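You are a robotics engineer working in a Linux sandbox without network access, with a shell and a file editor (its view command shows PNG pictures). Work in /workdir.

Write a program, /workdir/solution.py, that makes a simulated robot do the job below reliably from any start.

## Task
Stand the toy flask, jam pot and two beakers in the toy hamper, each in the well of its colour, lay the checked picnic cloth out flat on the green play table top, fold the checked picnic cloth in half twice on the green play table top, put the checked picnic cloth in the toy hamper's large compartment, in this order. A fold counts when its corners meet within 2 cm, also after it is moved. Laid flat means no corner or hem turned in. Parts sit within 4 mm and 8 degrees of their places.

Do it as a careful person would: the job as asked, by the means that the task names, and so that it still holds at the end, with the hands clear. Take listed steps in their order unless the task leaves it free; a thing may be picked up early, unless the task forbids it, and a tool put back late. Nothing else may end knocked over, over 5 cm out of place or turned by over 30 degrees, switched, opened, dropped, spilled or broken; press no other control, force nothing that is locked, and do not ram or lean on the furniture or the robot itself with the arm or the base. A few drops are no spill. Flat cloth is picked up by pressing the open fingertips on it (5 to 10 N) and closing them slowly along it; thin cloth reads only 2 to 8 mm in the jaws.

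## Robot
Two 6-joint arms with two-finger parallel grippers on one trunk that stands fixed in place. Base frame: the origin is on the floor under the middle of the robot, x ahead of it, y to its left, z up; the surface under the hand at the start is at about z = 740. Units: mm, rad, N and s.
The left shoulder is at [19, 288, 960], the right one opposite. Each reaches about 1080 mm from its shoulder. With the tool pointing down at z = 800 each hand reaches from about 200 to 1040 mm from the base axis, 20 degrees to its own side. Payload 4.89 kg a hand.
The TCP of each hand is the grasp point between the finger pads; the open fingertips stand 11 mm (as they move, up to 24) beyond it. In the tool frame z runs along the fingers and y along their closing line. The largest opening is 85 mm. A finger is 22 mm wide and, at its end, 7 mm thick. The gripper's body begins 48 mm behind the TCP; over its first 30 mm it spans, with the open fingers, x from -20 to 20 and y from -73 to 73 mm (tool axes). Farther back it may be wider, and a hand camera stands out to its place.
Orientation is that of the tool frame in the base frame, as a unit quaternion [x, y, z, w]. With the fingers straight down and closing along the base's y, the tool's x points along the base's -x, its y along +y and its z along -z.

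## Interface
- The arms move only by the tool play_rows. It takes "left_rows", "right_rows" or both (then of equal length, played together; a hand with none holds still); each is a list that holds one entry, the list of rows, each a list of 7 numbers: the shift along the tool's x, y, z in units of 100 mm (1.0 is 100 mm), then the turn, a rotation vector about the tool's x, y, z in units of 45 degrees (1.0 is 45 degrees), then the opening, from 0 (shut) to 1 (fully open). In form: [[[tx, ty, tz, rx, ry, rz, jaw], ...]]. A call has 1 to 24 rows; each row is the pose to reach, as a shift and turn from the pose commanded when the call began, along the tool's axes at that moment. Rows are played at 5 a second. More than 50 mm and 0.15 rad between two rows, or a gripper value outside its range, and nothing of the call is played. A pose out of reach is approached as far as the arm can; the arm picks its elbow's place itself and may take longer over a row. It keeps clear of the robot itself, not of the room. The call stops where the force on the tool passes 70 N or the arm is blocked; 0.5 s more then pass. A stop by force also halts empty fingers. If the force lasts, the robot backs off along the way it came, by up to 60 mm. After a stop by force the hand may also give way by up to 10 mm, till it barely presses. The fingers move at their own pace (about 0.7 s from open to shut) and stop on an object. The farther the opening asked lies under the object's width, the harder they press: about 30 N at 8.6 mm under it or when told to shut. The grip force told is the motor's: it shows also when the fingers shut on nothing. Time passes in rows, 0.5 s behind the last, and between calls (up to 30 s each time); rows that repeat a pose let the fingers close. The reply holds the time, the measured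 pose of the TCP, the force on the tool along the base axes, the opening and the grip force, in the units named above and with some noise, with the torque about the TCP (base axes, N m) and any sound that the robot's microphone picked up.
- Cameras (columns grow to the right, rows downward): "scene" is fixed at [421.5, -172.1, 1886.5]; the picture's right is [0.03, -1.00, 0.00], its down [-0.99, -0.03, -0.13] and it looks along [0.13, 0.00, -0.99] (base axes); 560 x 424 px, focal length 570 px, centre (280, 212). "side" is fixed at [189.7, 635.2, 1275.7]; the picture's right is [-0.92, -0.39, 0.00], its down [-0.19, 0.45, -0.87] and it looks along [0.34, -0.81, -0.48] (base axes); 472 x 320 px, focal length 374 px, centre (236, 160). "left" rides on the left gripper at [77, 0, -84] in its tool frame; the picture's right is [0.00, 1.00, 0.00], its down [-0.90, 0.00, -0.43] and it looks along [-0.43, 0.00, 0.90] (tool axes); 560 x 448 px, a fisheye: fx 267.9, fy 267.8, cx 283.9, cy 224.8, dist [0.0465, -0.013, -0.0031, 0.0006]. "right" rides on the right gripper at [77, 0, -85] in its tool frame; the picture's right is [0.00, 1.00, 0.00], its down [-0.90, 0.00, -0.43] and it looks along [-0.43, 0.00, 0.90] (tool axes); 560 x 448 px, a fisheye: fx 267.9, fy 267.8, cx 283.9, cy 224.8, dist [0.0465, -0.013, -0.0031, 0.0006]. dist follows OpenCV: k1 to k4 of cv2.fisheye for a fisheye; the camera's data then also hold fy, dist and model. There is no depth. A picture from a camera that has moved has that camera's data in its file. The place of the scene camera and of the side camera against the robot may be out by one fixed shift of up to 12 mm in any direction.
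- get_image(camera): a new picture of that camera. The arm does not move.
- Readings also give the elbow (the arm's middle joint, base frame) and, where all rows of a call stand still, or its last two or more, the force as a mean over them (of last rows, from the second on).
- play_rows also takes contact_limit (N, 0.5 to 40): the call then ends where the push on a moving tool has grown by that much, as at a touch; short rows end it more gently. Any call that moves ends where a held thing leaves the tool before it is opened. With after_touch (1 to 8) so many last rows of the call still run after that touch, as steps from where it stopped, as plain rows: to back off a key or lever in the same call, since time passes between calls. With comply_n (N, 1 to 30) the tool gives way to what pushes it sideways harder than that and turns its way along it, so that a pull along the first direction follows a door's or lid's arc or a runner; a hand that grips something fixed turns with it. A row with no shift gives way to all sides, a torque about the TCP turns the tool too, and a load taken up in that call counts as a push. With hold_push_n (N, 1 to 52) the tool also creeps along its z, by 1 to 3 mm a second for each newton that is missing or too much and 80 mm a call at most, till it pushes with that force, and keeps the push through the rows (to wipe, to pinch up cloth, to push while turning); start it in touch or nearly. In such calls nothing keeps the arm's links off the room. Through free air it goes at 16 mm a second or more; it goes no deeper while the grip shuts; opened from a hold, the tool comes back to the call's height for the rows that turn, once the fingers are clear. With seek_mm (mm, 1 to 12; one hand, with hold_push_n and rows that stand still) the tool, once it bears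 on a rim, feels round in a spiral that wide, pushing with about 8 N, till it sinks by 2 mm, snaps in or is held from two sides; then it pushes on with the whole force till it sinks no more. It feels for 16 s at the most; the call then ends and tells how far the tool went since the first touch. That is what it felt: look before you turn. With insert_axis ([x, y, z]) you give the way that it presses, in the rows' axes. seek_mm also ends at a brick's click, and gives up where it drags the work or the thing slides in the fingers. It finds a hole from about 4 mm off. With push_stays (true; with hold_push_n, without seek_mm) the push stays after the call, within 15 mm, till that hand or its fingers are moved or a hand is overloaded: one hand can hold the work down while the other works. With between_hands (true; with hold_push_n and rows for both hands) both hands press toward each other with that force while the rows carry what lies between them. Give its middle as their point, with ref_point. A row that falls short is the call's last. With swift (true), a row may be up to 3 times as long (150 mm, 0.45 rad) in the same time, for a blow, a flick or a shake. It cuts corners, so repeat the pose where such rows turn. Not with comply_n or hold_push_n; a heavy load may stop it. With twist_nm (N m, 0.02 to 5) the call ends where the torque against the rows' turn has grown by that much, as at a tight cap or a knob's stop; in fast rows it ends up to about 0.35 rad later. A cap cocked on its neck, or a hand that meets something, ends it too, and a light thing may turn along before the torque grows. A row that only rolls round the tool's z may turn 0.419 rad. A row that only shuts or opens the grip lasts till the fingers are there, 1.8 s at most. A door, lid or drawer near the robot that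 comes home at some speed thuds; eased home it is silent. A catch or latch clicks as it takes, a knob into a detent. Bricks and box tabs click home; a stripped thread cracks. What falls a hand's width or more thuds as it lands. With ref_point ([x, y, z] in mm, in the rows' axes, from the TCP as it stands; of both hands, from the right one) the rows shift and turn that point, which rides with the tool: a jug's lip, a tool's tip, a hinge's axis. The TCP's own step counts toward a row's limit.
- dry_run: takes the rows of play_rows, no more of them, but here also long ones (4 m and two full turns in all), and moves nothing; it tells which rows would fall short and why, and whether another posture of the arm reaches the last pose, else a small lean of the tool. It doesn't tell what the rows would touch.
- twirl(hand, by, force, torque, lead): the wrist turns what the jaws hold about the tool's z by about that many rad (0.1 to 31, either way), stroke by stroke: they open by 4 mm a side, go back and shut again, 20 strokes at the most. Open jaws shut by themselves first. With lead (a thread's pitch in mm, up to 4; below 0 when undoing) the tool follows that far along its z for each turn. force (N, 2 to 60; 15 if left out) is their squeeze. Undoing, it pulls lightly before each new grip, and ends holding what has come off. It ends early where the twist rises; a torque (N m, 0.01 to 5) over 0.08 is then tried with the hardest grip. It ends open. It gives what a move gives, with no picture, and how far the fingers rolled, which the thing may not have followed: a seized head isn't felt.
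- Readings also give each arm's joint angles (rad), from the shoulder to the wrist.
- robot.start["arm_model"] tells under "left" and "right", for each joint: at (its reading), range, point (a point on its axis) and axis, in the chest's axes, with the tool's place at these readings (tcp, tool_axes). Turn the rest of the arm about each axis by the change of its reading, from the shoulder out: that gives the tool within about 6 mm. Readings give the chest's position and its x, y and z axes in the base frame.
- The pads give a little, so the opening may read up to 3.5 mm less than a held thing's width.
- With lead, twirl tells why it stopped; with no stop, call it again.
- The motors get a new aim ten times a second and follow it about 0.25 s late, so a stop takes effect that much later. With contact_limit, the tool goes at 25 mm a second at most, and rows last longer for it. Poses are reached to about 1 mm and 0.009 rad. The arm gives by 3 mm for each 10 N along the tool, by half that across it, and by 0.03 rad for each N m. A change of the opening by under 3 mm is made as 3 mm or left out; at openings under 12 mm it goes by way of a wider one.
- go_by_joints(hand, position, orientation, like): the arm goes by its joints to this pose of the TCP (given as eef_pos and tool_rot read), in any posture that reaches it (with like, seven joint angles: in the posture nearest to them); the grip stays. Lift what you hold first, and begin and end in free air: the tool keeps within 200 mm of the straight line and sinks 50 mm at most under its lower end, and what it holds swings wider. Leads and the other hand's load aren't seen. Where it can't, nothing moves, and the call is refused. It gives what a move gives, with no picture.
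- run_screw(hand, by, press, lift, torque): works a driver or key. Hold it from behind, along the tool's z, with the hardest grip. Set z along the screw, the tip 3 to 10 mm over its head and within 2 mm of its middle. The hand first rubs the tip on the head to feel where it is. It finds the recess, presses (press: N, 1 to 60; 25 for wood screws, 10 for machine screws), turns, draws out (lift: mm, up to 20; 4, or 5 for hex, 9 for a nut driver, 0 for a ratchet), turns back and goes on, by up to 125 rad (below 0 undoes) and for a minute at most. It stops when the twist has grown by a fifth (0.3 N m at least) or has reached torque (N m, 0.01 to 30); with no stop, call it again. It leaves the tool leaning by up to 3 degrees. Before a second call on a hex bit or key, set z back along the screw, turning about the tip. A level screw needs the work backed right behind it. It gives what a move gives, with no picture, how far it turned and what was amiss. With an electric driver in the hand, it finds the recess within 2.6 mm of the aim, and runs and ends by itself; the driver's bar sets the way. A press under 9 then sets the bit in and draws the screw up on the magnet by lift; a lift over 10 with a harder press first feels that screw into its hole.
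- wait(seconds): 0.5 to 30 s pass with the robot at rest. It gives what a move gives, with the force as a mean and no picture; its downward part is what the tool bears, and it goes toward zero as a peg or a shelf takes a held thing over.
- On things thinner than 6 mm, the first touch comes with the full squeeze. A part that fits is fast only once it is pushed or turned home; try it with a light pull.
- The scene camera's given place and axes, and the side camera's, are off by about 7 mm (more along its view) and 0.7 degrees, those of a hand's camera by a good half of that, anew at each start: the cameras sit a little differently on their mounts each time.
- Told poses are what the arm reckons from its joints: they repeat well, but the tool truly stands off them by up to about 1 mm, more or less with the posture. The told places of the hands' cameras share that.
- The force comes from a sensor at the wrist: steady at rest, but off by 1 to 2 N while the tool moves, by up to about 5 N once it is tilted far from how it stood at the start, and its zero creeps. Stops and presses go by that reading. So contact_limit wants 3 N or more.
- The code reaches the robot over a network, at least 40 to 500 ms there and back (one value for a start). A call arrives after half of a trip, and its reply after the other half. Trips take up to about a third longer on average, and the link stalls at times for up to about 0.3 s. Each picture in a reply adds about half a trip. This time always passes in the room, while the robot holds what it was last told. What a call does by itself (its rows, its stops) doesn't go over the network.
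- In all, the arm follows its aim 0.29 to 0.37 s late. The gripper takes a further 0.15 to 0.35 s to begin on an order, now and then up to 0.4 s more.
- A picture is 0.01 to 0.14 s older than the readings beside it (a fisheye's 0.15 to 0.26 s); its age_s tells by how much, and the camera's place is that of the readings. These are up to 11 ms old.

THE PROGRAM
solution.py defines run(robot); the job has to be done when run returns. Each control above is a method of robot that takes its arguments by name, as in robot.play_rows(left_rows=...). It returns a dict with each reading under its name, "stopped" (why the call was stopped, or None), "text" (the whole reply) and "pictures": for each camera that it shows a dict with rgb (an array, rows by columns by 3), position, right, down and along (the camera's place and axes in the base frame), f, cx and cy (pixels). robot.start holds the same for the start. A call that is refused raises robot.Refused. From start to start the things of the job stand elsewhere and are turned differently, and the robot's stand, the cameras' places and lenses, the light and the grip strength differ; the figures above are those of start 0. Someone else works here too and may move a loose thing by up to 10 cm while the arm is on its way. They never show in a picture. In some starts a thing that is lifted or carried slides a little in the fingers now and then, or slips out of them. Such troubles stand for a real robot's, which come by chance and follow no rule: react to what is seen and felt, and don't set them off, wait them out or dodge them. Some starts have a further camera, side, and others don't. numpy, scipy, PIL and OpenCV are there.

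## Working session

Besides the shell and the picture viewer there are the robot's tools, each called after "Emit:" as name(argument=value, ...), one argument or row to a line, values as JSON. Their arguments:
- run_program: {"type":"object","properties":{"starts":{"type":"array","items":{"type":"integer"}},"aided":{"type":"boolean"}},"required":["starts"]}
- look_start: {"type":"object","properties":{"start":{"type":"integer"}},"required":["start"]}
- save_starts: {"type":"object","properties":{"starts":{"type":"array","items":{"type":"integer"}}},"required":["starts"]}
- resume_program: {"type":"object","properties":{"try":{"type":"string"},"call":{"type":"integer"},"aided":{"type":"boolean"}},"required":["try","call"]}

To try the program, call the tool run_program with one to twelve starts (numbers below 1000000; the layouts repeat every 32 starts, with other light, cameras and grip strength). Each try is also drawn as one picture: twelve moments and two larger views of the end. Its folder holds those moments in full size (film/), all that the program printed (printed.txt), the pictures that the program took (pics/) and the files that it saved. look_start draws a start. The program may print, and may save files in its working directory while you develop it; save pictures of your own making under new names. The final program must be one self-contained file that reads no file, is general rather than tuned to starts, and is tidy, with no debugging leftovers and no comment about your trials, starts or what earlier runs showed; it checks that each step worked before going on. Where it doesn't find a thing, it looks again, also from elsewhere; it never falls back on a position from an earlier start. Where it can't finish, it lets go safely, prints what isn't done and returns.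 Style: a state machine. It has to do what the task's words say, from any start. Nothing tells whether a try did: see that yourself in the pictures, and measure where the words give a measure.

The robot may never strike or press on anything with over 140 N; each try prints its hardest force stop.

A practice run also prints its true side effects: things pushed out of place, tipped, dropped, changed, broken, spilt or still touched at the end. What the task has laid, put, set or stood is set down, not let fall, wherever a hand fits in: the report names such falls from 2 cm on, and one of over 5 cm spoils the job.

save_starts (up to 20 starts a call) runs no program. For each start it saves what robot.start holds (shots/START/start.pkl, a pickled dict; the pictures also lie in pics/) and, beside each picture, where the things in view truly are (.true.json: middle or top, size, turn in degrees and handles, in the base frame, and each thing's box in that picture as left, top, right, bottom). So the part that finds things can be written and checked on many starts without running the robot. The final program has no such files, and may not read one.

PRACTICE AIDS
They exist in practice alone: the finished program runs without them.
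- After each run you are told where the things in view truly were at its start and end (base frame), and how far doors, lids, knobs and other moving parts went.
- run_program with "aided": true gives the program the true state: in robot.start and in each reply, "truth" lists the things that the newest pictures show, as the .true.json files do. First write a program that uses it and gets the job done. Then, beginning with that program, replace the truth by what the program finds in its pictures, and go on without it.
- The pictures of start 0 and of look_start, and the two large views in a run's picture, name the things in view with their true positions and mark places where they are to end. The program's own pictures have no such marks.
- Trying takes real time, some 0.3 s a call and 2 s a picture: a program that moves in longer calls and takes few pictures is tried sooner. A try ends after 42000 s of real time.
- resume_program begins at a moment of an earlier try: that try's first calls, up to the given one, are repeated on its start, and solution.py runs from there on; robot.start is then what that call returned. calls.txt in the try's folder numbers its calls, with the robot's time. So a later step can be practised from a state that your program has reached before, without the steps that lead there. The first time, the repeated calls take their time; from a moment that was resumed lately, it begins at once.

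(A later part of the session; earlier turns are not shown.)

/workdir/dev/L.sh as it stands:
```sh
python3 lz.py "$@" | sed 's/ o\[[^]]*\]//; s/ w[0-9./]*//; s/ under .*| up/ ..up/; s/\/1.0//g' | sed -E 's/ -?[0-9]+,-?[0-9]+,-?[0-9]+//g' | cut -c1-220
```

Emit:
run_program(
  starts=[162,160,169,172,206,207,152,165,164,163,182,190],
  aided=true,
)

```text
start 162: the program ran to its end; ended at 868 s after 338 calls; force stops 0; side effects: none; picture: runs/044_start162/film.png
truly, at the start (base frame, mm): toy flask middle [683.0, -126.0, 781.0], turned 132.0 degrees; toy beaker middle [592.0, -90.0, 765.0], turned 163.0 degrees; toy beaker middle [381.0, -67.0, 765.0], turned 7.0 degrees; toy jam pot middle [479.0, -95.0, 764.0], turned 16.0 degrees; checked picnic cloth middle [496.0, -244.0, 761.0], its own corners [[430.0, -256.0, 741.0], [406.0, -186.0, 741.0], [459.0, -204.0, 774.0], [534.0, -340.0, 741.0]], 20% lying open; green play table top top [575.0, -185.0, 740.0], turned 90.0 degrees; toy hamper's large compartment top [531.0, 83.0, 744.0], turned 90.0 degrees; toy hamper middle [500.0, 83.0, 755.0], turned -90.0 degrees
truly, at the end (base frame, mm): toy flask middle [402.0, 155.0, 785.0], turned 128.0 degrees; toy beaker middle [403.0, 107.0, 769.0], turned 166.0 degrees; toy beaker middle [402.0, 59.0, 769.0], turned 3.0 degrees; toy jam pot middle [402.0, 11.0, 768.0], turned 10.0 degrees; checked picnic cloth middle [528.0, 83.0, 748.0], its own corners [[595.0, 148.0, 746.0], [590.0, 162.0, 746.0], [590.0, 164.0, 745.0], [592.0, 148.0, 748.0]], 26% lying open; green play table top top [575.0, -185.0, 740.0], turned 90.0 degrees; toy hamper's large compartment top [531.0, 83.0, 744.0], turned 90.0 degrees; small yellow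 t-shirt middle [427.0, 570.0, 762.0], its own corners (two of the hem, then the upper outer ends) [[376.0, 547.0, 743.0], [431.0, 576.0, 742.0], [459.0, 508.0, 741.0], [383.0, 685.0, 741.0]], the middle of its top edge [472.0, 605.0, 742.0], 22% lying open; toy hamper middle [500.0, 83.0, 755.0], turned -90.0 degrees

start 160: the program ran to its end; ended at 1242 s after 491 calls; force stops 0; side effects: none; picture: runs/044_start160/film.png
truly, at the start (base frame, mm): toy flask middle [512.0, -102.0, 781.0], turned -81.0 degrees; toy beaker middle [659.0, -127.0, 765.0], turned -69.0 degrees; toy beaker middle [632.0, -62.0, 765.0], turned 62.0 degrees; toy jam pot middle [704.0, -64.0, 764.0], turned 19.0 degrees; checked picnic cloth middle [604.0, -351.0, 759.0], its own corners [[525.0, -363.0, 743.0], [530.0, -272.0, 741.0], [571.0, -286.0, 742.0], [663.0, -477.0, 743.0]], 23% lying open; green play table top top [675.0, -185.0, 740.0], turned 90.0 degrees; toy hamper's large compartment top [631.0, 83.0, 744.0], turned 90.0 degrees; toy hamper middle [600.0, 83.0, 755.0], turned -90.0 degrees
truly, at the end (base frame, mm): toy flask middle [502.0, 154.0, 785.0], turned -84.0 degrees; toy beaker middle [502.0, 106.0, 769.0], turned -67.0 degrees; toy beaker middle [503.0, 58.0, 769.0], turned 64.0 degrees; toy jam pot middle [503.0, 11.0, 768.0], turned 0.0 degrees; checked picnic cloth middle [643.0, -215.0, 744.0], its own corners [[717.0, -153.0, 741.0], [715.0, -149.0, 743.0], [700.0, -134.0, 741.0], [693.0, -134.0, 744.0]], 27% lying open; green play table top top [675.0, -185.0, 740.0], turned 90.0 degrees; toy hamper's large compartment top [631.0, 83.0, 744.0], turned 90.0 degrees; small yellow t-shirt middle [527.0, 570.0,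 762.0], its own corners (two of the hem, then the upper outer ends) [[476.0, 547.0, 743.0], [531.0, 576.0, 742.0], [559.0, 508.0, 741.0], [483.0, 685.0, 741.0]], the middle of its top edge [572.0, 605.0, 742.0], 22% lying open; toy hamper middle [600.0, 83.0, 755.0], turned -90.0 degrees

start 169: the program ran to its end; ended at 1196 s after 466 calls; force stops 0; side effects: none; picture: runs/044_start169/film.png
truly, at the start (base frame, mm): toy flask middle [670.0, -88.0, 781.0], turned -102.0 degrees; toy beaker middle [586.0, -127.0, 765.0], turned -43.0 degrees; toy beaker middle [732.0, -94.0, 765.0], turned -129.0 degrees; toy jam pot middle [867.0, -138.0, 764.0], turned 53.0 degrees; checked picnic cloth middle [725.0, -345.0, 762.0], its own corners [[641.0, -361.0, 741.0], [627.0, -273.0, 741.0], [698.0, -295.0, 741.0], [808.0, -406.0, 741.0]], 25% lying open; green play table top top [775.0, -185.0, 740.0], turned 90.0 degrees; toy hamper's large compartment top [731.0, 83.0, 744.0], turned 90.0 degrees; toy hamper middle [700.0, 83.0, 755.0], turned -90.0 degrees
truly, at the end (base frame, mm): toy flask middle [600.0, 156.0, 785.0], turned -150.0 degrees; toy beaker middle [602.0, 108.0, 769.0], turned -38.0 degrees; toy beaker middle [603.0, 61.0, 769.0], turned -133.0 degrees; toy jam pot middle [604.0, 13.0, 768.0], turned 56.0 degrees; checked picnic cloth middle [725.0, 75.0, 747.0], its own corners [[793.0, 2.0, 749.0], [792.0, 7.0, 745.0], [794.0, 5.0, 747.0], [795.0, 10.0, 747.0]], 26% lying open; green play table top top [775.0, -185.0, 740.0], turned 90.0 degrees; toy hamper's large compartment top [731.0, 87.0, 744.0], turned 91.0 degrees; small yellow t-shirt middle [627.0, 570.0, 762.0], its own corners (two of the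 hem, then the upper outer ends) [[576.0, 547.0, 743.0], [631.0, 576.0, 742.0], [659.0, 508.0, 741.0], [583.0, 685.0, 741.0]], the middle of its top edge [672.0, 605.0, 742.0], 22% lying open

start 172: the program ran to its end; ended at 1353 s after 552 calls; force stops 0; side effects: none; picture: runs/044_start172/film.png
truly, at the start (base frame, mm): toy flask middle [558.0, -242.0, 781.0], turned 27.0 degrees; toy beaker middle [898.0, -214.0, 765.0], turned 152.0 degrees; toy beaker middle [836.0, -203.0, 765.0], turned -69.0 degrees; toy jam pot middle [698.0, -206.0, 764.0], turned -159.0 degrees; checked picnic cloth middle [706.0, -433.0, 760.0], its own corners [[630.0, -442.0, 741.0], [640.0, -353.0, 741.0], [670.0, -359.0, 742.0], [726.0, -537.0, 741.0]], 23% lying open; green play table top top [775.0, -285.0, 740.0], turned 90.0 degrees; toy hamper's large compartment top [732.0, -17.0, 744.0], turned 90.0 degrees; toy hamper middle [700.0, -17.0, 755.0], turned -90.0 degrees
truly, at the end (base frame, mm): toy flask middle [603.0, 53.0, 785.0], turned 28.0 degrees; toy beaker middle [603.0, 5.0, 769.0], turned 114.0 degrees; toy beaker middle [603.0, -43.0, 769.0], turned -64.0 degrees; toy jam pot middle [604.0, -90.0, 768.0], turned -156.0 degrees; checked picnic cloth middle [722.0, -26.0, 748.0], its own corners [[797.0, -93.0, 756.0], [793.0, -93.0, 746.0], [787.0, -101.0, 751.0], [777.0, -101.0, 745.0]], 26% lying open; green play table top top [775.0, -285.0, 740.0], turned 90.0 degrees; toy hamper's large compartment top [731.0, -18.0, 744.0], turned 90.0 degrees; small yellow t-shirt middle [627.0, 470.0, 762.0], its own corners (two of the hem, then the upper outer ends) [[576.0, 447.0, 743.0], [631.0, 476.0, 742.0], [659.0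, 408.0, 741.0], [583.0, 585.0, 741.0]], the middle of its top edge [672.0, 505.0, 742.0], 22% lying open

start 206: the program ran to its end; ended at 662 s after 262 calls; force stops 0; side effects: none; picture: runs/044_start206/film.png
truly, at the start (base frame, mm): toy flask middle [778.0, -351.0, 781.0], turned -124.0 degrees; toy beaker middle [708.0, -382.0, 765.0], turned 151.0 degrees; toy beaker middle [571.0, -341.0, 765.0], turned -112.0 degrees; toy jam pot middle [662.0, -319.0, 764.0], turned -85.0 degrees; checked picnic cloth middle [654.0, -569.0, 761.0], its own corners [[583.0, -607.0, 741.0], [551.0, -518.0, 741.0], [624.0, -523.0, 744.0], [755.0, -648.0, 743.0]], 27% lying open; green play table top top [725.0, -435.0, 740.0], turned 90.0 degrees; toy hamper's large compartment top [682.0, -167.0, 744.0], turned 90.0 degrees; toy hamper middle [650.0, -167.0, 755.0], turned -90.0 degrees; small yellow t-shirt middle [577.0, 320.0, 762.0], its own corners (two of the hem, then the upper outer ends) [[526.0, 297.0, 743.0], [581.0, 326.0, 742.0], [609.0, 258.0, 741.0], [533.0, 435.0, 741.0]], the middle of its top edge [622.0, 355.0, 742.0], 22% lying open
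truly, at the end (base frame, mm): toy flask middle [553.0, -96.0, 785.0], turned -119.0 degrees; toy beaker middle [553.0, -144.0, 769.0], turned 144.0 degrees; toy beaker middle [553.0, -192.0, 769.0], turned -113.0 degrees; toy jam pot middle [553.0, -240.0, 768.0], turned -85.0 degrees; checked picnic cloth middle [676.0, -175.0, 746.0], its own corners [[746.0, -247.0, 745.0], [749.0, -243.0, 747.0], [746.0, -243.0, 748.0], [744.0, -239.0, 749.0]], 26% lying open; green play table top top [725.0, -435.0, 740.0], turned 90.0 degrees; toy hamper's large compartment top [682.0, -167.0, 744.0], turned 90.0 degrees; small yellow t-shirt middle [577.0, 320.0, 762.0], its own corners (two of the hem, then the upper outer ends) [[526.0, 297.0, 743.0], [581.0, 326.0, 742.0], [609.0, 258.0, 741.0], [533.0, 435.0, 741.0]], the middle of its top edge [622.0, 355.0, 742.0], 22% lying open; toy hamper middle [650.0, -167.0, 755.0], turned -90.0 degrees; folded teal t-shirt middle [550.0, 726.0, 771.0], turned -89.0 degrees; folded purple t-shirt middle [560.0, 730.0, 750.0], turned -91.0 degrees

start 207: the program ran to its end; ended at 1154 s after 405 calls; force stops 0; side effects: none; picture: runs/044_start207/film.png
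truly, at the start (base frame, mm): toy flask middle [779.0, -178.0, 781.0], turned 133.0 degrees; toy beaker middle [973.0, -121.0, 765.0], turned 107.0 degrees; toy beaker middle [943.0, -181.0, 765.0], turned -150.0 degrees; toy jam pot middle [870.0, -194.0, 764.0], turned -39.0 degrees; checked picnic cloth middle [833.0, -321.0, 759.0], its own corners [[747.0, -332.0, 741.0], [777.0, -232.0, 741.0], [808.0, -249.0, 763.0], [948.0, -388.0, 743.0]], 30% lying open; green play table top top [925.0, -235.0, 740.0], turned 90.0 degrees; toy hamper's large compartment top [881.0, 33.0, 744.0], turned 90.0 degrees; toy hamper middle [850.0, 33.0, 755.0], turned -90.0 degrees
truly, at the end (base frame, mm): toy flask middle [754.0, 107.0, 785.0], turned 136.0 degrees; toy beaker middle [753.0, 58.0, 769.0], turned 156.0 degrees; toy beaker middle [753.0, 10.0, 769.0], turned -97.0 degrees; toy jam pot middle [753.0, -38.0, 768.0], turned -31.0 degrees; checked picnic cloth middle [910.0, -344.0, 748.0], its own corners [[709.0, -397.0, 741.0], [910.0, -368.0, 741.0], [1073.0, -261.0, 744.0], [932.0, -346.0, 746.0]], 38% lying open; green play table top top [925.0, -235.0, 740.0], turned 90.0 degrees; toy hamper's large compartment top [882.0, 34.0, 744.0], turned 90.0 degrees; small yellow t-shirt middle [776.0, 520.0, 762.0], its own corners (two of the hem, then the upper outer ends) [[726.0, 497.0, 743.0], [781.0, 526.0, 742.0], [809.0, 458.0, 741.0], [733.0, 635.0, 741.0]], the middle of its top edge [822.0, 555.0, 742.0], 22% lying open

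start 152: the program ran to its end; ended at 1116 s after 460 calls; force stops 0; side effects: none; picture: runs/044_start152/film.png
truly, at the start (base frame, mm): toy flask middle [355.0, -280.0, 781.0], turned -99.0 degrees; toy beaker middle [560.0, -306.0, 765.0], turned -76.0 degrees; toy beaker middle [471.0, -333.0, 765.0], turned -63.0 degrees; toy jam pot middle [665.0, -337.0, 764.0], turned 173.0 degrees; checked picnic cloth middle [465.0, -483.0, 762.0], its own corners [[388.0, -485.0, 741.0], [413.0, -385.0, 741.0], [447.0, -454.0, 755.0], [470.0, -566.0, 741.0]], 21% lying open; green play table top top [575.0, -385.0, 740.0], turned 90.0 degrees; toy hamper's large compartment top [532.0, -117.0, 744.0], turned 90.0 degrees; toy hamper middle [500.0, -117.0, 755.0], turned -90.0 degrees
truly, at the end (base frame, mm): toy flask middle [403.0, -46.0, 785.0], turned -102.0 degrees; toy beaker middle [403.0, -93.0, 769.0], turned -80.0 degrees; toy beaker middle [403.0, -141.0, 769.0], turned -64.0 degrees; toy jam pot middle [403.0, -189.0, 768.0], turned 175.0 degrees; checked picnic cloth middle [736.0, -258.0, 751.0], its own corners [[703.0, -341.0, 757.0], [748.0, -262.0, 742.0], [743.0, -67.0, 748.0], [666.0, -303.0, 741.0]], 39% lying open; green play table top top [575.0, -385.0, 740.0], turned 90.0 degrees; toy hamper's large compartment top [532.0, -117.0, 744.0], turned 90.0 degrees; small yellow t-shirt middle [427.0, 370.0, 762.0], its own corners (two of the hem, then the upper outer ends) [[376.0, 347.0, 743.0], [431.0, 376.0, 742.0], [459.0, 308.0, 741.0], [383.0, 485.0, 741.0]], the middle of its top edge [472.0, 405.0, 742.0], 22% lying open; toy hamper middle [500.0, -117.0, 755.0], turned -90.0 degrees; folded purple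 t-shirt middle [410.0, 780.0, 750.0], turned -91.0 degrees

start 165: the program ran to its end; ended at 656 s after 255 calls; force stops 0; side effects: none; picture: runs/044_start165/film.png
truly, at the start (base frame, mm): toy flask middle [610.0, -220.0, 781.0], turned 97.0 degrees; toy beaker middle [679.0, -183.0, 765.0], turned -143.0 degrees; toy beaker middle [774.0, -210.0, 765.0], turned -156.0 degrees; toy jam pot middle [841.0, -168.0, 764.0], turned -29.0 degrees; checked picnic cloth middle [818.0, -364.0, 762.0], its own corners [[751.0, -401.0, 741.0], [728.0, -313.0, 741.0], [784.0, -341.0, 744.0], [866.0, -443.0, 741.0]], 21% lying open; green play table top top [825.0, -285.0, 740.0], turned 90.0 degrees; toy hamper's large compartment top [782.0, -17.0, 744.0], turned 90.0 degrees; toy hamper middle [750.0, -17.0, 755.0], turned -90.0 degrees
truly, at the end (base frame, mm): toy flask middle [649.0, 59.0, 785.0], turned 100.0 degrees; toy beaker middle [651.0, 11.0, 769.0], turned -141.0 degrees; toy beaker middle [652.0, -37.0, 769.0], turned -149.0 degrees; toy jam pot middle [654.0, -86.0, 768.0], turned -23.0 degrees; checked picnic cloth middle [773.0, -19.0, 747.0], its own corners [[845.0, -87.0, 750.0], [843.0, -88.0, 745.0], [842.0, -88.0, 752.0], [847.0, -84.0, 753.0]], 26% lying open; green play table top top [825.0, -285.0, 740.0], turned 90.0 degrees; toy hamper's large compartment top [780.0, -9.0, 744.0], turned 92.0 degrees; small yellow t-shirt middle [677.0, 470.0, 762.0], its own corners (two of the hem, then the upper outer ends) [[626.0, 447.0, 743.0], [681.0, 476.0, 742.0], [709.0, 408.0, 741.0], [633.0, 585.0, 741.0]], the middle of its top edge [722.0, 505.0, 742.0], 22% lying open

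start 164: the program ran to its end; ended at 1182 s after 448 calls; force stops 0; side effects: none; picture: runs/044_start164/film.png
truly, at the start (base frame, mm): toy flask middle [645.0, -123.0, 781.0], turned 75.0 degrees; toy beaker middle [862.0, -76.0, 765.0], turned -175.0 degrees; toy beaker middle [986.0, -96.0, 765.0], turned 81.0 degrees; toy jam pot middle [737.0, -74.0, 764.0], turned 153.0 degrees; checked picnic cloth middle [786.0, -278.0, 763.0], its own corners [[710.0, -275.0, 741.0], [727.0, -185.0, 741.0], [747.0, -226.0, 749.0], [875.0, -387.0, 748.0]], 23% lying open; green play table top top [875.0, -185.0, 740.0], turned 90.0 degrees; toy hamper's large compartment top [831.0, 83.0, 744.0], turned 90.0 degrees; toy hamper middle [800.0, 83.0, 755.0], turned -90.0 degrees; small yellow t-shirt middle [727.0, 570.0, 762.0], its own corners (two of the hem, then the upper outer ends) [[676.0, 547.0, 743.0], [731.0, 576.0, 742.0], [759.0, 508.0, 741.0], [683.0, 685.0, 741.0]], the middle of its top edge [772.0, 605.0, 742.0], 22% lying open
truly, at the end (base frame, mm): toy flask middle [703.0, 155.0, 785.0], turned 66.0 degrees; toy beaker middle [703.0, 107.0, 769.0], turned -177.0 degrees; toy beaker middle [703.0, 58.0, 769.0], turned 129.0 degrees; toy jam pot middle [703.0, 11.0, 768.0], turned 158.0 degrees; checked picnic cloth middle [801.0, -238.0, 744.0], its own corners [[688.0, -377.0, 741.0], [712.0, -130.0, 741.0], [933.0, -81.0, 744.0], [941.0, -355.0, 741.0]], 78% lying open; green play table top top [875.0, -185.0, 740.0], turned 90.0 degrees; toy hamper's large compartment top [832.0, 83.0, 744.0], turned 90.0 degrees; small yellow t-shirt middle [727.0, 570.0, 762.0], its own corners (two of the hem, then the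 upper outer ends) [[676.0, 547.0, 743.0], [731.0, 576.0, 742.0], [759.0, 508.0, 741.0], [683.0, 685.0, 741.0]], the middle of its top edge [772.0, 605.0, 742.0], 22% lying open

start 163: the program ran to its end; ended at 638 s after 267 calls; force stops 0; side effects: none; picture: runs/044_start163/film.png
truly, at the start (base frame, mm): toy flask middle [626.0, -174.0, 781.0], turned 164.0 degrees; toy beaker middle [710.0, -153.0, 765.0], turned -79.0 degrees; toy beaker middle [575.0, -113.0, 765.0], turned -176.0 degrees; toy jam pot middle [821.0, -181.0, 764.0], turned 168.0 degrees; checked picnic cloth middle [565.0, -357.0, 761.0], its own corners [[498.0, -358.0, 741.0], [512.0, -273.0, 741.0], [529.0, -314.0, 751.0], [642.0, -467.0, 759.0]], 22% lying open; green play table top top [725.0, -235.0, 740.0], turned 90.0 degrees; toy hamper's large compartment top [681.0, 33.0, 744.0], turned 90.0 degrees; toy hamper middle [650.0, 33.0, 755.0], turned -90.0 degrees
truly, at the end (base frame, mm): toy flask middle [554.0, 105.0, 785.0], turned 162.0 degrees; toy beaker middle [553.0, 57.0, 769.0], turned -80.0 degrees; toy beaker middle [553.0, 9.0, 769.0], turned -174.0 degrees; toy jam pot middle [554.0, -39.0, 768.0], turned 171.0 degrees; checked picnic cloth middle [678.0, 29.0, 746.0], its own corners [[746.0, -43.0, 745.0], [746.0, -39.0, 748.0], [748.0, -40.0, 748.0], [747.0, -41.0, 747.0]], 24% lying open; green play table top top [725.0, -235.0, 740.0], turned 90.0 degrees; toy hamper's large compartment top [682.0, 33.0, 744.0], turned 90.0 degrees; small yellow t-shirt middle [576.0, 520.0, 762.0], its own corners (two of the hem, then the upper outer ends) [[526.0, 497.0, 743.0], [581.0, 526.0, 742.0], [609.0, 458.0, 741.0], [533.0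, 635.0, 741.0]], the middle of its top edge [622.0, 555.0, 742.0], 22% lying open

start 182: the program ran to its end; ended at 603 s after 259 calls; force stops 0; side effects: none; picture: runs/044_start182/film.png
truly, at the start (base frame, mm): toy flask middle [649.0, -198.0, 781.0], turned -172.0 degrees; toy beaker middle [621.0, -115.0, 765.0], turned -60.0 degrees; toy beaker middle [377.0, -98.0, 765.0], turned -35.0 degrees; toy jam pot middle [554.0, -83.0, 764.0], turned -162.0 degrees; checked picnic cloth middle [485.0, -326.0, 761.0], its own corners [[405.0, -324.0, 741.0], [436.0, -224.0, 741.0], [462.0, -257.0, 745.0], [566.0, -425.0, 747.0]], 22% lying open; green play table top top [575.0, -185.0, 740.0], turned 90.0 degrees; toy hamper's large compartment top [531.0, 83.0, 744.0], turned 90.0 degrees; toy hamper middle [500.0, 83.0, 755.0], turned -90.0 degrees
truly, at the end (base frame, mm): toy flask middle [400.0, 158.0, 785.0], turned -170.0 degrees; toy beaker middle [401.0, 110.0, 769.0], turned -55.0 degrees; toy beaker middle [402.0, 62.0, 769.0], turned -35.0 degrees; toy jam pot middle [404.0, 14.0, 768.0], turned -162.0 degrees; checked picnic cloth middle [525.0, 100.0, 747.0], its own corners [[590.0, 174.0, 747.0], [594.0, 166.0, 751.0], [595.0, 163.0, 750.0], [591.0, 171.0, 749.0]], 26% lying open; green play table top top [575.0, -185.0, 740.0], turned 90.0 degrees; toy hamper's large compartment top [531.0, 89.0, 744.0], turned 91.0 degrees; small yellow t-shirt middle [427.0, 570.0, 762.0], its own corners (two of the hem, then the upper outer ends) [[376.0, 547.0, 743.0], [431.0, 576.0, 742.0], [459.0, 508.0, 741.0], [383.0, 685.0, 741.0]], the middle of its top edge [472.0, 605.0, 742.0], 22% lying open; toy hamper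 middle [499.0, 88.0, 755.0], turned -89.0 degrees

start 190: the program ran to its end; ended at 678 s after 304 calls; force stops 0; side effects: none; picture: runs/044_start190/film.png
truly, at the start (base frame, mm): toy flask middle [469.0, -226.0, 781.0], turned -65.0 degrees; toy beaker middle [624.0, -231.0, 765.0], turned 148.0 degrees; toy beaker middle [553.0, -190.0, 765.0], turned 81.0 degrees; toy jam pot middle [724.0, -240.0, 764.0], turned -108.0 degrees; checked picnic cloth middle [539.0, -430.0, 761.0], its own corners [[464.0, -455.0, 741.0], [431.0, -377.0, 741.0], [480.0, -404.0, 782.0], [643.0, -490.0, 742.0]], 22% lying open; green play table top top [675.0, -285.0, 740.0], turned 90.0 degrees; toy hamper's large compartment top [632.0, -17.0, 744.0], turned 90.0 degrees; toy hamper middle [600.0, -17.0, 755.0], turned -90.0 degrees
truly, at the end (base frame, mm): toy flask middle [503.0, 56.0, 785.0], turned -69.0 degrees; toy beaker middle [502.0, 7.0, 769.0], turned 150.0 degrees; toy beaker middle [503.0, -41.0, 769.0], turned 78.0 degrees; toy jam pot middle [503.0, -88.0, 768.0], turned -114.0 degrees; checked picnic cloth middle [627.0, -17.0, 747.0], its own corners [[691.0, -94.0, 745.0], [692.0, -87.0, 751.0], [696.0, -88.0, 749.0], [695.0, -89.0, 746.0]], 26% lying open; green play table top top [675.0, -285.0, 740.0], turned 90.0 degrees; toy hamper's large compartment top [631.0, -17.0, 744.0], turned 90.0 degrees; small yellow t-shirt middle [527.0, 470.0, 762.0], its own corners (two of the hem, then the upper outer ends) [[476.0, 447.0, 743.0], [531.0, 476.0, 742.0], [559.0, 408.0, 741.0], [483.0, 585.0, 741.0]], the middle of its top edge [572.0, 505.0, 742.0], 22% lying open
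```

```bash
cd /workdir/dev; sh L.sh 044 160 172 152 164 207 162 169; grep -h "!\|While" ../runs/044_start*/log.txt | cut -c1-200
```

```text
--- 160 >p25 .23^59
97s LAY 1  c0.5 @119 >p29 .42^42
145s LAY -/0.9  c0.6 @149 >p33 .41^33
194s LAY 2 -/0.0  c2.1 @-90 str259 >p38 .63^29
260s LAY 2/0.0 -/0.0  c1.2 @0 str309 >p43 .51^34
325s LAY 3 -/0.5  c2.1 @0 str169 >p48 .76^29 P2- >p49 .85^28 240 u13 z11 P-3 >p51 .87^26 251 u5 z10 P-3 >p53 .88^26 255 u7 z10 P1- >p55 .88^16 251 u5 z9 P21 >p57 .9^15 248 u7 z9 P1- >p59 .89^15 249 u6 z9
487s LAY 2 3  c0.9 @-1 >p62 .96^14 286 u11 z14 U0:11 >p64 .96^10 287 u7 z10
563s FOLD1 c0.3 @-1 >p66 .5^16 S13 b13.0 sl >p69 .51^16 S15 sl >p71 .5^16 S15
    ..up p77 0 ^145 | down p79 [1.6, 2.0] ^29 >p82 .26^22 S19 b10.0 S16x
706s LAY -  c0.5 @149 >p88 .27^25
756s LAY -/0.7  c0.6 @149 >p92 .24^41
804s LAY -  c0.6 @149 >p96 .36^33
850s LAY - -/0.8  c0.8 @0 >p100 .53^29
898s LAY 1 -/0.4  c1.4 @-90 str164 >p105 .52^27
963s LAY - -/0.8  c1.0 @0 >p109 .53^31
1018s LAY 1 0/0.2  c1.5 @-90 str186 >p114 .93^15 282 u9 z15 P12 >p116 .95^15 285 u9 z15
1095s FOLD1 c0.3 @0 >p118 .5^14 S13 b12.0 sl >p121 .5^13 S9 sl >p123 .5^13 S8
    ..up p129 0 ^146 | down p131 [2.0, 2.0] ^29 >p134 .27^22 S31x S8x
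1242s Not done: lay the cloth out flat; fold the cloth in half; fold the cloth in half again; put the cloth in the hamper.
--- 172 >p26 .23^58
122s LAY 3/0.9  c1.0 @150 >p30 .38^39
170s LAY 1  c0.9 @119 >p34 .32^38
233s LAY - 1  c4.3 @-165 str197 >p39 .67^35
315s LAY - 3  c3.6 @0 str184 >p45 .81^27 231 u8 z24 P-- >p47 .88^28 244 u16 z8 P30 >p48 .89^28 252 u16 z7 P30 >p49 .87^29 257 u17 z8 P12 >p50 .89^29 252 u16 z6 P-1 >p51 .91^21 258 u11 z6 U-:7 >p53 .89^17 242 u12 z6
469s LAY 3 2  c5.6 @-90 w3.2 >p56 .92^18 285 u48 z1
528s LAY 0 3  c3.1 @0 >p58 .97^8 283 u14 z7 U1:13 >p60 .97^8 282 u8 z8
584s FOLD1 c0.5 @0 >p62 .5^11 S17 b7.0 sl >p65 .51^10 S15 sl >p67 .51^10 S17
    ..up p73 0 ^144 | down p75 [2.0, 1.7] ^25 >p78 .26^18 S19 b4.0 S10x
727s LAY -  c0.7 @119 >p84 .24^39
769s LAY 2  c0.9 @119 >p88 .26^46
819s LAY -/0.0  c0.6 @119 >p92 .37^47
865s LAY 3/0.5  c1.0 @119 >p96 .46^31
912s LAY -/0.0 -/0.0  c2.5 @0 str225 >p101 .71^25
972s LAY 3/0.0 0  c2.9 @0 str223 >p104 .9^18 267 u25 z11 P2-:70 >p105 .93^14 282 u12 z11 P30 >p107 .94^12 286 u10 z11 P01 >p109 .94^12 283 u8 z11 P23:70 >p111 .95^12 285 u8 z11 P30 >p113 .95^11 287 u6 z11 P12 >p115 .95^1
1130s FOLD1 c0.6 @0 >p117 .5^15 S16 b10.0 sl >p120 .5^14 S17 sl >p122 .51^14 S20
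    ..up p128 0 ^143 | down p130 [2.0, 2.0] ^24 >p133 .26^22 S22 b8.0 sl >p136 .27^23 S20 sl >p138 .27^18 S20
    under p142 [62.1, 50.5] ^18 | shut p144 [6.7, 3.5] ^17 | down p146 [2.9, 3.2] ^37
1346s END open 0.26 top 23 [0.9, 0.78, 0.77, 0.87] share 0.25 [147. 147. 142. 144.] unev 8.4 [-9.7 -6.4] S24
--- 152 >p25 .21^66
92s LAY -/0.6  c0.9 @150 >p29 .41^38
133s LAY 1  c1.0 @75 >p33 .63^29
181s LAY 3 -/0.1  c2.0 @-164 str195 >p38 .81^25 246 u33 z3
239s LAY 0 -/0.0  c1.7 @0 str191 >p41 .96^8 283 u25 z1 P-2 >p42 .95^7 289 u29 z1 U-:28 >p43 .95^7 288 u29 z1
316s LAY 3 2  c5.3 @-89 >p45 .94^11 281 u30 z2 P-2 >p46 .97^9 290 u30 z1 U-:29 >p47 .96^9 290 u29 z1
394s LAY 0 3/0.8  c1.3 @0 >p49 .94^22 268 u10 z3 P-1 >p51 .97^9 288 u7 z3 U1:6 >p53 .97^9 289 u7 z3
462s FOLD1 c0.7 @0 >p55 .5^18 S9 b15.0
501s LAY 2  c1.0 @150 >p61 .33^39
547s LAY -/0.6  c1.0 @75 >p65 .29^43
607s LAY -/0.6 -/0.0  c1.5 @0 str178 >p70 .36^33
658s LAY - -/0.8  c1.7 @0 str161 >p75 .4^40
710s LAY -/0.7  c0.9 @74 >p79 .35^36
757s LAY -/0.8  c0.9 @74 >p83 .34^35
797s LAY -/0.5  c1.0 @74 >p87 .39^47
844s LAY 2/0.6  c0.9 @149 >p91 .39^30
893s LAY 2/0.9 -/0.0  c2.6 @0 str235 >p96 .39^20
955s LAY 2/0.7 -/0.0  c2.3 @0 str242 >p101 .38^26
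1008s LAY -/0.1 -/0.0  c4.3 @-179 str293 >p106 .43^21
1067s LAY -/0.0  c0.7 @75 >p110 .39^38
1116s Not done: lay the cloth out flat; fold the cloth in half; fold the cloth in half again; put the cloth in the hamper.
--- 164 >p25 .23^76
100s LAY 1/0.9  c0.6 @104 >p29 .36^45
149s LAY 0 1/0.2  c2.5 @-180 str200 >p34 .48^35
210s LAY 0 1  c5.7 @-90 >p38 .51^31
267s LAY 0 1/0.2  c3.7 @-90 str336! !! the hands do not hold one edge of the cloth >p42 .34^43
317s LAY 2/0.4  c0.8 @119 >p46 .37^43
374s LAY 2/0.0 -/0.0  c3.6 @-180 str213 >p51 .65^31
434s LAY 2/0.0 -/0.0  c3.0 @89 str181 >p56 .75^24 P--E >p57 .84^18 259 u27 z8 P10 >p58 .85^18 261 u26 z8 P-2 >p59 .88^15 265 u32 z8 P--E >p60 .89^15 263 u35 z9
565s LAY 1 2  c5.3 @-90 >p62 .91^13 277 u33 z8
603s LAY 1 0  c3.4 @0 >p64 .95^11 287 u5 z9 P21 >p66 .97^11 288 u6 z8
663s FOLD1 c0.4 @0 >p68 .5^10 S8 b5.0 sl >p71 .5^9 S9 sl >p73 .5^9 S9
    ..up p79 0 ^150 | down p81 [2.4, 2.8] ^26 >p84 .27^23 S17 b11.0 S10x
816s LAY -  c0.6 @119 >p89 .24^40
865s LAY 1  c0.8 @119 >p93 .4^23
919s LAY -/0.8  c0.8 @119 >p97 .37^38
983s LAY -  c0.8 @119 >p101 .37^34
1034s LAY 2/0.7 -/0.0  c3.2 @0 str297 >p106 .44^24
1099s LAY 3 0/0.0  c3.3 @-90 str171 >p111 .78^20
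1182s Not done: lay the cloth out flat; fold the cloth in half; fold the cloth in half again; put the cloth in the hamper.
--- 207 >p25 .3^65
105s LAY -/0.9  c1.0 @119 >p29 .35^48
163s LAY 1  c0.9 @104 >p33 .47^33
223s LAY 1 -/0.0  c5.3 @90 str194 >p38 .63^30
291s LAY 1/0.0 0  c5.4 @-90 str183 >p44 .92^25 273 u27 z4 P--E:40 >p45 .95^18 279 u25 z5 P-0 >p46 .96^11 285 u29 z5 U-:28 >p47 .96^10 291 u29 z4 U3:6 >p48 .96^10 291 u38 z4
427s LAY 2 3  c6.9 @89 >p50 .95^15 286 u28 z4 P--E >p51 .98^12 291 u28 z4 U-:27 >p52 .98^10 293 u30 z3
496s LAY 2 3  c7.6 @89 >p54 .95^15 287 u25 z4 P-0:40 >p55 .96^11 287 u36 z4
559s LAY - 2  c6.6 @-180 >p57 .93^16 284 u33 z2
603s LAY 2 3  c7.3 @89 >p59 .94^15 277 u27 z2 P-0 >p60 .96^14 284 u24 z2 P2- >p61 .96^14 289 u26 z2 P-0 >p62 .96^9 289 u28 z2 P--E:70 >p63 .96^9 290 u29 z2 U-:29 >p64 .96^8 291 u29 z2
731s LAY 0 -/0.0  c6.7 @-105 str238 !! the cloth has slipped out of the jaws >p66 .26^32
788s LAY -  c0.9 @104 >p70 .37^31
841s LAY 2/0.9  c1.0 @119 >p74 .28^36
908s LAY 0/0.8  c1.2 @104 >p78 .34^45
967s LAY 2/0.7  c1.0 @104 >p82 .41^40
1019s LAY 0  c1.0 @120 >p86 .39^31
1081s LAY 0 -/0.0  c4.9 @-90 str243 >p91 .38^29
1154s Not done: lay the cloth out flat; fold the cloth in half; fold the cloth in half again; put the cloth in the hamper.
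--- 162 >p25 .2^56
104s LAY 1/0.9  c0.5 @135 !! stopped in row 4 (right hand): the held thing left the tool; the comma >p26 .2^53
133s LAY -/0.6  c0.5 @74 >p30 .32^42
181s LAY 0/0.8  c0.9 @149 >p34 .46^24
235s LAY 2 -/0.0  c1.6 @0 str246 >p39 .76^26
303s LAY -/0.2 -/0.0  c0.9 @0 str212 >p42 .73^20
359s LAY 3 -  c2.4 @-75 str181 >p45 .88^19 251 u10 z1 P-- >p47 .91^17 259 u9 z1 P-3 !! the left hand fell short of its pose >p49 .9^18 254 u11 z1 P32 >p51 .91^18 253 u13 z1 P1- >p53 .91^18 255 u10 z1 U1:9 >p55 .91^18 255
519s LAY 3 2/0.8  c0.5 @0 >p60 .96^14 282 u13 z1 P21 >p62 .97^14 288 u11 z1 U0:6 >p64 .97^14 288 u12 z1 U-:11 >p66 .98^10 283 u9 z1
623s FOLD1 c0.3 @0 >p68 .49^9 S3 b4.0 sl >p71 .51^9 S3 sl >p73 .51^9 S3
    ..up p79 0 ^144 | down p81 [2.5, 2.1] ^26 >p84 .26^17 S21 b5.0 sl >p87 .27^17 S21 sl >p89 .26^10 S19
    under p93 [61.9, 62.3] ^10 | shut p95 [4.4, 7.2] ^21 | down p97 [4.0, 3.6] ^37
860s END open 0.26 top 31 [0.89, 0.83, 0.76, 0.88] share 0.25 [144. 141. 152. 147.] unev 9.2 [-3.6 -2.4] S17
--- 169 >p25 .25^58
101s LAY -/0.9  c0.7 @119 >p29 .44^37
158s LAY -/0.6 -/0.0  c1.9 @0 str207 >p34 .66^36
242s LAY 1 2  c4.3 @-90 >p38 .95^15 284 u24 z8 P0- >p39 .95^12 287 u22 z8 U-:21 >p40 .95^11 286 u22 z8 P32 >p41 .95^12 290 u23 z5 P32 >p42 .95^10 286 u20 z6 P03 >p43 .96^8 284 u18 z6
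370s LAY 0 1  c0.8 @0 >p45 .93^18 276 u16 z18 P21 >p46 .96^17 284 u13 z17 P03 >p48 .98^7 294 u8 z7 U3:8 >p50 .98^7 294 u9 z7
454s FOLD1 c0.3 @0 >p52 .52^11 S12 b7.0 sl >p55 .52^14 S14 sl >p57 .5^12 S15
    ..up p63 0 ^138 | down p65 [2.0, 1.5] ^24 >p68 .26^21 S16 b10.0 S12x
601s LAY -  c0.5 @119 >p74 .23^30
650s LAY -  c0.6 @119 >p79 .33^41
695s LAY - -/0.8  c2.7 @-90 str189 >p84 .4^30
775s LAY 2 0/0.1  c1.4 @0 str207 >p89 .81^23 227 u29 z3 P-- >p90 .92^10 285 u40 z4
857s LAY 0 1  c1.4 @0 >p92 .94^10 284 u7 z4 P21 >p94 .96^9 281 u6 z3 P03 >p96 .97^9 293 u6 z3 U-:6 >p98 .98^9 292 u6 z3 P--E >p100 .99^8 291 u4 z3
961s FOLD1 c0.3 @0 >p102 .52^14 S9 b9.0 sl >p105 .51^23 S27 sl >p107 .5^21 S23
    ..up p113 0 ^139 | down p115 [2.0, 2.0] ^29 >p118 .25^22 S12 b6.0 sl >p121 .26^22 S11 sl >p123 .26^15 S10
    under p127 [62.1, 62.4] ^15 | shut p129 [3.6, 4.1] ^22 | down p131 [3.2, 3.6] ^42
1188s END open 0.26 top 22 [0.83, 0.74, 0.77, 0.83] share 0.25 [143. 142. 145. 145.] unev 3.6 [-8.3 -6.2] S8
[64 p25 122s]   ! 85.1 0.8 ['stopped in row 4 (right hand): the held thing left the tool; the commanded pose is now the measured one']
[64 p25 122s] While trying to lay the cloth out flat: stopped in row 4 (right hand): the held thing left the tool; the commanded pose is now the measured one
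[176 p48 446s]   ! 0.0 0.0 ['right hand out of reach, approached as far as the arm can: row 4 (row 4: the arm would meet the other arm; sho']
[177 p48 448s]   ! 42.8 42.4 ['right hand out of reach, approached as far as the arm can: row 4 (row 4: the arm would meet the other arm; sho']
[177 p48 448s] While trying to see how the cloth lies: the left hand fell short of its pose
[138 p41 307s] While trying to lay the cloth out flat: the hands do not hold one edge of the cloth
[137 p40 335s]   ! 0.0 0.0 ['left hand out of reach, approached as far as the arm can: row 4 (row 4: joint 3 at its end (1 is at the should']
[304 p84 791s]   ! 3.2 2.0 ['stopped in row 3 (left hand): the arm was blocked (arm near the other arm); the commanded pose is now the meas']
[222 p56 542s]   ! 9.6 10.4 ['left hand out of reach, approached as far as the arm can: row 11 (row 11: joint 3 at its end (1 is at the shou']
[52 p21 78s] While trying to stand the toys in their wells: the pink beaker is not between the jaws
[6 p2 14s] While trying to find the table and the hamper: the wells are not seen clearly
[16 p8 33s] While trying to find the table and the hamper: the wells are not seen clearly
[26 p14 52s] While trying to find the table and the hamper: the wells are not seen clearly
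[36 p20 71s] While trying to find the table and the hamper: the wells are not seen clearly
[277 p65 770s] While trying to lay the cloth out flat: the cloth has slipped out of the jaws
```

```bash
cd /workdir/dev; cat f1.py; python3 f1.py 043 044 | cut -c1-170
```

```text
# folded cloth: outline vs true offsets: python3 f1.py runs
import sys,re,glob,numpy as np
rows={1:[],2:[]}
for r in sys.argv[1:]:
  for f in sorted(glob.glob(f'/workdir/runs/{r}_start*/log.txt')):
    s=f.split('start')[1].split('/')[0]; st=0
    for l in open(f):
        w=l.split('] ',1)[-1].split(); C=np.array(re.findall(r'(-?\d+),(-?\d+),(-?\d+)',l),int)
        if not w: continue
        if w[0]=='plan': st=1
        if w[0]=='down' and st==-2: st=2
        if w[0]=='up': st=-2
        if w[0]=='SEE' and st>0 and len(C)==4 and 'unev' in l:
            sd=np.array(re.search(r'\[([^\]]*)\] unev',l)[1].split(),float); D=np.linalg.norm(C[:,None,:2]-C[:,:2],axis=-1)
            pairs=min((((0,1),(2,3)),((0,3),(1,2))),key=lambda p:D[p[0]]+D[p[1]])
            off=[tuple(int(x) for x in (C[a]-C[b])[:2]) for a,b in pairs]
            rows[st].append((max(D[p] for p in pairs) if st==1 else D.max(),f"{r}:{s}:{l.split()[1]} {np.sort(sd).astype(int)} u{w[-1]} T{re.search(r'top (\S+)',l)[1]} z{C[:,2].max()}"+(f" {off}".replace(' ','') if st==1 else ''))); st=0
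for k in rows:
    print('fold',k)
    for d,t in sorted(rows[k]): print('%3d'%d,t)
fold 1
  2 044:162:p68 [147 148 295 298] u7.4 T9 z2[(0,2),(2,-2)]
  2 044:163:p52 [143 151 294 296] u6.3 T8 z7[(0,-2),(2,2)]
  3 043:140:p48 [139 150 296 300] u11.0 T15 z4[(1,-3),(3,-2)]
  4 044:190:p60 [146 150 293 299] u8.8 T16 z3[(-2,-4),(3,0)]
  5 043:101:p91 [146 151 293 303] u8.2 T16 z14[(-3,-3),(-3,4)]
  5 043:97:p45 [150 151 298 299] u4.7 T14 z9[(-2,5),(3,2)]
  5 043:99:p42 [151 152 298 301] u5.5 T12 z2[(3,2),(-2,5)]
  5 043:140:p111 [149 149 296 301] u7.6 T11 z4[(-4,4),(-4,4)]
  5 043:101:p60 [146 148 293 303] u8.9 T16 z8[(1,-4),(-3,5)]
  5 043:130:p89 [149 150 294 296] u7.8 T13 z1[(-2,-3),(-5,3)]
  5 043:137:p62 [149 152 295 300] u7.3 T15 z15[(-3,3),(5,-3)]
  5 044:182:p50 [146 153 292 299] u6.1 T11 z4[(0,3),(5,-3)]
  7 043:132:p51 [148 152 302 305] u4.6 T9 z6[(0,4),(0,-7)]
  7 044:165:p48 [148 148 297 303] u5.5 T9 z9[(0,-1),(0,7)]
  7 044:206:p66 [150 151 290 298] u6.3 T11 z8[(-2,-1),(-4,-6)]
  8 044:164:p68 [147 151 294 300] u4.8 T10 z7[(-1,8),(1,4)]
  8 044:160:p118 [144 149 293 299] u5.3 T14 z12[(4,-5),(2,8)]
  8 044:152:p55 [148 154 296 300] u5.1 T18 z2[(-4,8),(-3,-3)]
  9 043:96:p74 [146 148 296 301] u5.7 T12 z12[(1,6),(0,9)]
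  9 043:94:p65 [150 150 298 300] u5.5 T11 z1[(-3,-2),(1,9)]
  9 044:169:p102 [151 152 298 300] u4.6 T14 z4[(1,9),(4,3)]
  9 043:96:p104 [147 148 293 302] u4.6 T15 z5[(-9,2),(2,8)]
  9 044:169:p52 [150 150 298 302] u5.6 T11 z11[(-2,9),(0,4)]
 11 043:120:p72 [146 148 296 300] u10.1 T22 z22[(-5,2),(-8,8)]
 12 044:172:p117 [149 151 292 302] u10.1 T15 z11[(1,12),(-3,-8)]
 13 044:160:p66 [145 150 301 307] u9.5 T16 z12[(-4,-2),(-7,-11)]
 13 043:97:p117 [144 150 294 302] u13.5 T16 z3[(-13,-4),(6,-8)]
 13 044:172:p62 [148 152 292 301] u6.8 T11 z11[(-4,13),(-7,-8)]
 17 043:175:p58 [144 149 298 298] u7.2 T17 z3[(1,-17),(-5,7)]
 28 043:130:p66 [146 150 295 299] u7.3 T22 z3[(-28,3),(-2,-6)]
fold 2
  5 044:190:p76 [148 149 151 151] u4.3 T16 z6
  5 044:163:p68 [146 148 149 151] u5.4 T18 z4
  7 044:165:p64 [148 151 154 154] u7.1 T17 z10
  7 043:132:p67 [150 152 153 153] u6.6 T15 z8
  8 043:99:p58 [151 153 154 154] u6.1 T14 z8
  8 043:101:p107 [144 150 152 153] u6.4 T21 z3
 11 043:94:p82 [149 150 152 153] u4.1 T16 z5
 11 044:169:p118 [147 150 150 151] u5.8 T22 z6
 12 043:97:p133 [149 150 151 152] u6.4 T15 z9
 14 044:182:p67 [149 150 150 150] u6.0 T17 z7
 15 044:169:p68 [149 152 153 153] u10.0 T21 z7
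 15 044:206:p82 [147 151 152 152] u5.4 T13 z4
 16 043:97:p61 [149 150 153 165] u16.9 T18 z10
 16 044:172:p78 [148 149 151 154] u12.5 T18 z10
 16 044:164:p84 [144 152 154 157] u17.7 T23 z3
 18 044:160:p82 [144 150 152 152] u4.7 T22 z6
 20 044:172:p133 [149 149 151 154] u8.6 T22 z10
 20 044:162:p84 [146 149 151 156] u10.2 T17 z2
 30 044:160:p134 [146 149 150 163] u14.2 T22 z4
```

```bash
cd /workdir/dev; cat f2.py f3.py | head -50; python3 f3.py 043 044 | cut -c1-190
```

```text
import sys,re,glob,numpy as np
for r in sys.argv[1:]:
  for f in sorted(glob.glob(f'/workdir/runs/{r}_start*/log.txt')):
    s=f.split('start')[1].split('/')[0]; st=None; rec={}
    for l in open(f):
        w=l.split('] ',1)[-1].split()
        C=np.array(re.findall(r'(-?\d+),(-?\d+),(-?\d+)',l),int)
        if not w: continue
        if w[0]=='==': st=w[1]
        if st=='FOLD_TWICE' and w[0]=='slid': rec['slid']=l.split('slid')[1].strip()
        if len(C)!=4: continue
        if w[0]=='SEE' and 'down' not in rec: rec['pre']=C
        if st=='FOLD_TWICE' and w[0] in('under','shut','up','down'): rec[w[0]]=C; rec[w[0]+'p']=l.split()[1]
        if st=='FOLD_TWICE' and w[0]=='up': rec['drawn']=w[1]
        if w[0]=='SEE' and 'down' in rec:
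            o=np.argsort(rec['pre'][:,0]); n,fa=o[:2],o[2:]; F=lambda K:K[fa,:2].mean(0)
            rel=lambda K:' '.join('%3d,%3d,%2d'%(*(K[i,:2]-F(K)),K[i,2]) for i in n)
            side='L' if rec['pre'][n,1].mean()>float(re.search(r'edge \[ *\S+ +(\S+?) *\]',''.join(x for x in open(f) if 'edge [' in x))[1]) else 'R'
            print(r,s,side,rec['downp'],'dr',rec['drawn'],'tug',(F(rec['up'])-F(rec['pre'])).round().astype(int),'len',rec['pre'][fa,0].mean()-rec['pre'][n,0],'| down',rel(rec['down']),'| after',rel(C),'far moved',(F(C)-F(rec['up'])).round().astype(int),re.search(r'top \d+',l)[0],'|',rec.get('slid','')[5:]); rec={}
# fold-2 error split: python3 f3.py runs
import sys,re; A=sys.argv[1:]; sys.argv=sys.argv[:1]
from vs import *
def tip(r,s,k):
    d=f'/workdir/runs/{int(r):03d}_start{s}'; S=pickle.load(open(d+'/shots.pkl','rb'))
    al=sorted(f for f in glob.glob(d+'/pics/*.png') if '/000_' not in f)[-len(S['shots']):]; P=loadpic(al[k])
    ri,dn,a=(np.array(P[x],float) for x in('right','down','along')); X=-.9*dn-.43*a; Z=-.43*dn+.9*a
    return np.array(P['position'])-77*unit(X)+(84.5+24)*unit(Z)
for r in A:
  for f in sorted(glob.glob(f'/workdir/runs/{r}_start*/log.txt')):
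    s=f.split('start')[1].split('/')[0]; st=None; rec={}
    for l in open(f):
        w=l.split('] ',1)[-1].split(); C=np.array(re.findall(r'(-?\d+),(-?\d+),(-?\d+)',l),int)
        if not w: continue
        if w[0]=='==': st=w[1]
        if st=='FOLD_TWICE' and w[0]=='felt': rec['felt']=rec.get('felt','')+' '+w[2][0]+w[6]
        if len(C)!=4: continue
        if w[0]=='SEE' and 'down' not in rec: rec['pre']=C
        if st=='FOLD_TWICE' and w[0] in('shut','down'):
            k=int(l.split()[1][1:]); rec[w[0]]=(C,np.array([tip(r,s,k-1),tip(r,s,k)]))
        if w[0]=='SEE' and 'down' in rec:
            o=np.argsort(rec['pre'][:,0]); n,fa=o[:2],o[2:]
            C1,T1=rec['shut']; C2,T2=rec['down']; h=int(abs(T1[:,1]-C1[n,1].mean()).argmin())
            print(r,s,'LR'[h],'felt',rec.get('felt'),'| beyond at shut',(T1[h,0]-C1[n,0]).round(),'at down',(C2[n,0]-T2[h,0]).round(),'tip-far',(T2[h,0]-C2[fa,0]).round(),'| spring',C[n,0]-C2[n,0],'end',(C[n,0]-C[fa,0].mean()).round()); rec={}
043 101 R felt  T-1.6 T-1.3 | beyond at shut [1. 4.] at down [ 2. -0.] tip-far [2. 0.] | spring [1 3] end [6. 6.]
043 132 R felt  T-2.3 T-0.2 | beyond at shut [ 4. -2.] at down [-2. -3.] tip-far [ 1. -3.] | spring [8 3] end [ 5. -1.]
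043 94 R felt  T0.6 T2.3 | beyond at shut [6. 0.] at down [ 6. -3.] tip-far [2. 1.] | spring [2 8] end [10.  8.]
043 97 R felt  T-2.1 T-1.3 | beyond at shut [2. 1.] at down [ 0. -4.] tip-far [-0. -2.] | spring [5 8] end [2. 0.]
043 97 R felt  T-1.4 T-1.0 | beyond at shut [ 2. -8.] at down [-2. -6.] tip-far [-4. -5.] | spring [8 4] end [ 0. -8.]
043 99 R felt  T-2.9 T-2.7 | beyond at shut [ 2. -2.] at down [ 2. -6.] tip-far [-0. -1.] | spring [1 6] end [4. 0.]
044 160 L felt  T0.2 T0.7 | beyond at shut [ 2. -4.] at down [-2. -5.] tip-far [10. -2.] | spring [11  2] end [ 8. -4.]
044 160 L felt  T-0.1 T0.4 | beyond at shut [7. 1.] at down [ 0. -1.] tip-far [8. 1.] | spring [18 17] end [20. 18.]
044 162 L felt  T2.0 T0.0 | beyond at shut [5. 5.] at down [-0. -2.] tip-far [-2. -3.] | spring [15 16] end [12. 12.]
044 163 R felt  T-0.4 T0.0 | beyond at shut [5. 4.] at down [ 5. -1.] tip-far [-2. -3.] | spring [1 7] end [4. 4.]
044 164 R felt  T0.3 T0.3 | beyond at shut [ 6. -2.] at down [ 2. -1.] tip-far [ 0. -7.] | spring [9 6] end [6. 0.]
044 165 R felt  T-1.5 T-1.7 | beyond at shut [-0. -5.] at down [ 1. -8.] tip-far [ 3. -0.] | spring [2 6] end [6. 1.]
044 169 R felt  T-1.2 T-0.5 | beyond at shut [  1. -11.] at down [  3. -13.] tip-far [-6. -9.] | spring [ 9 10] end [  4. -10.]
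044 169 R felt  T-0.9 T0.8 | beyond at shut [ 1. -2.] at down [ 1. -4.] tip-far [-3. -4.] | spring [4 3] end [ 0. -6.]
044 172 R felt  T1.2 T0.6 | beyond at shut [ 5. -4.] at down [ 4. -5.] tip-far [ 4. -4.] | spring [3 6] end [8. 2.]
044 172 R felt  T1.1 T1.4 | beyond at shut [ 9. -1.] at down [ 9. -4.] tip-far [ 5. -2.] | spring [5 8] end [16.  6.]
044 182 L felt  T-0.8 T-3.6 | beyond at shut [2. 3.] at down [-2.  4.] tip-far [ 3. -2.] | spring [15 10] end [10. 11.]
044 190 R felt  T-2.2 T-0.7 | beyond at shut [2. 3.] at down [ 1. -1.] tip-far [-0. -1.] | spring [3 7] end [2. 4.]
044 206 R felt  T-0.2 T1.5 | beyond at shut [7. 0.] at down [ 4. -7.] tip-far [-9. -7.] | spring [3 9] end [-1. -6.]
```

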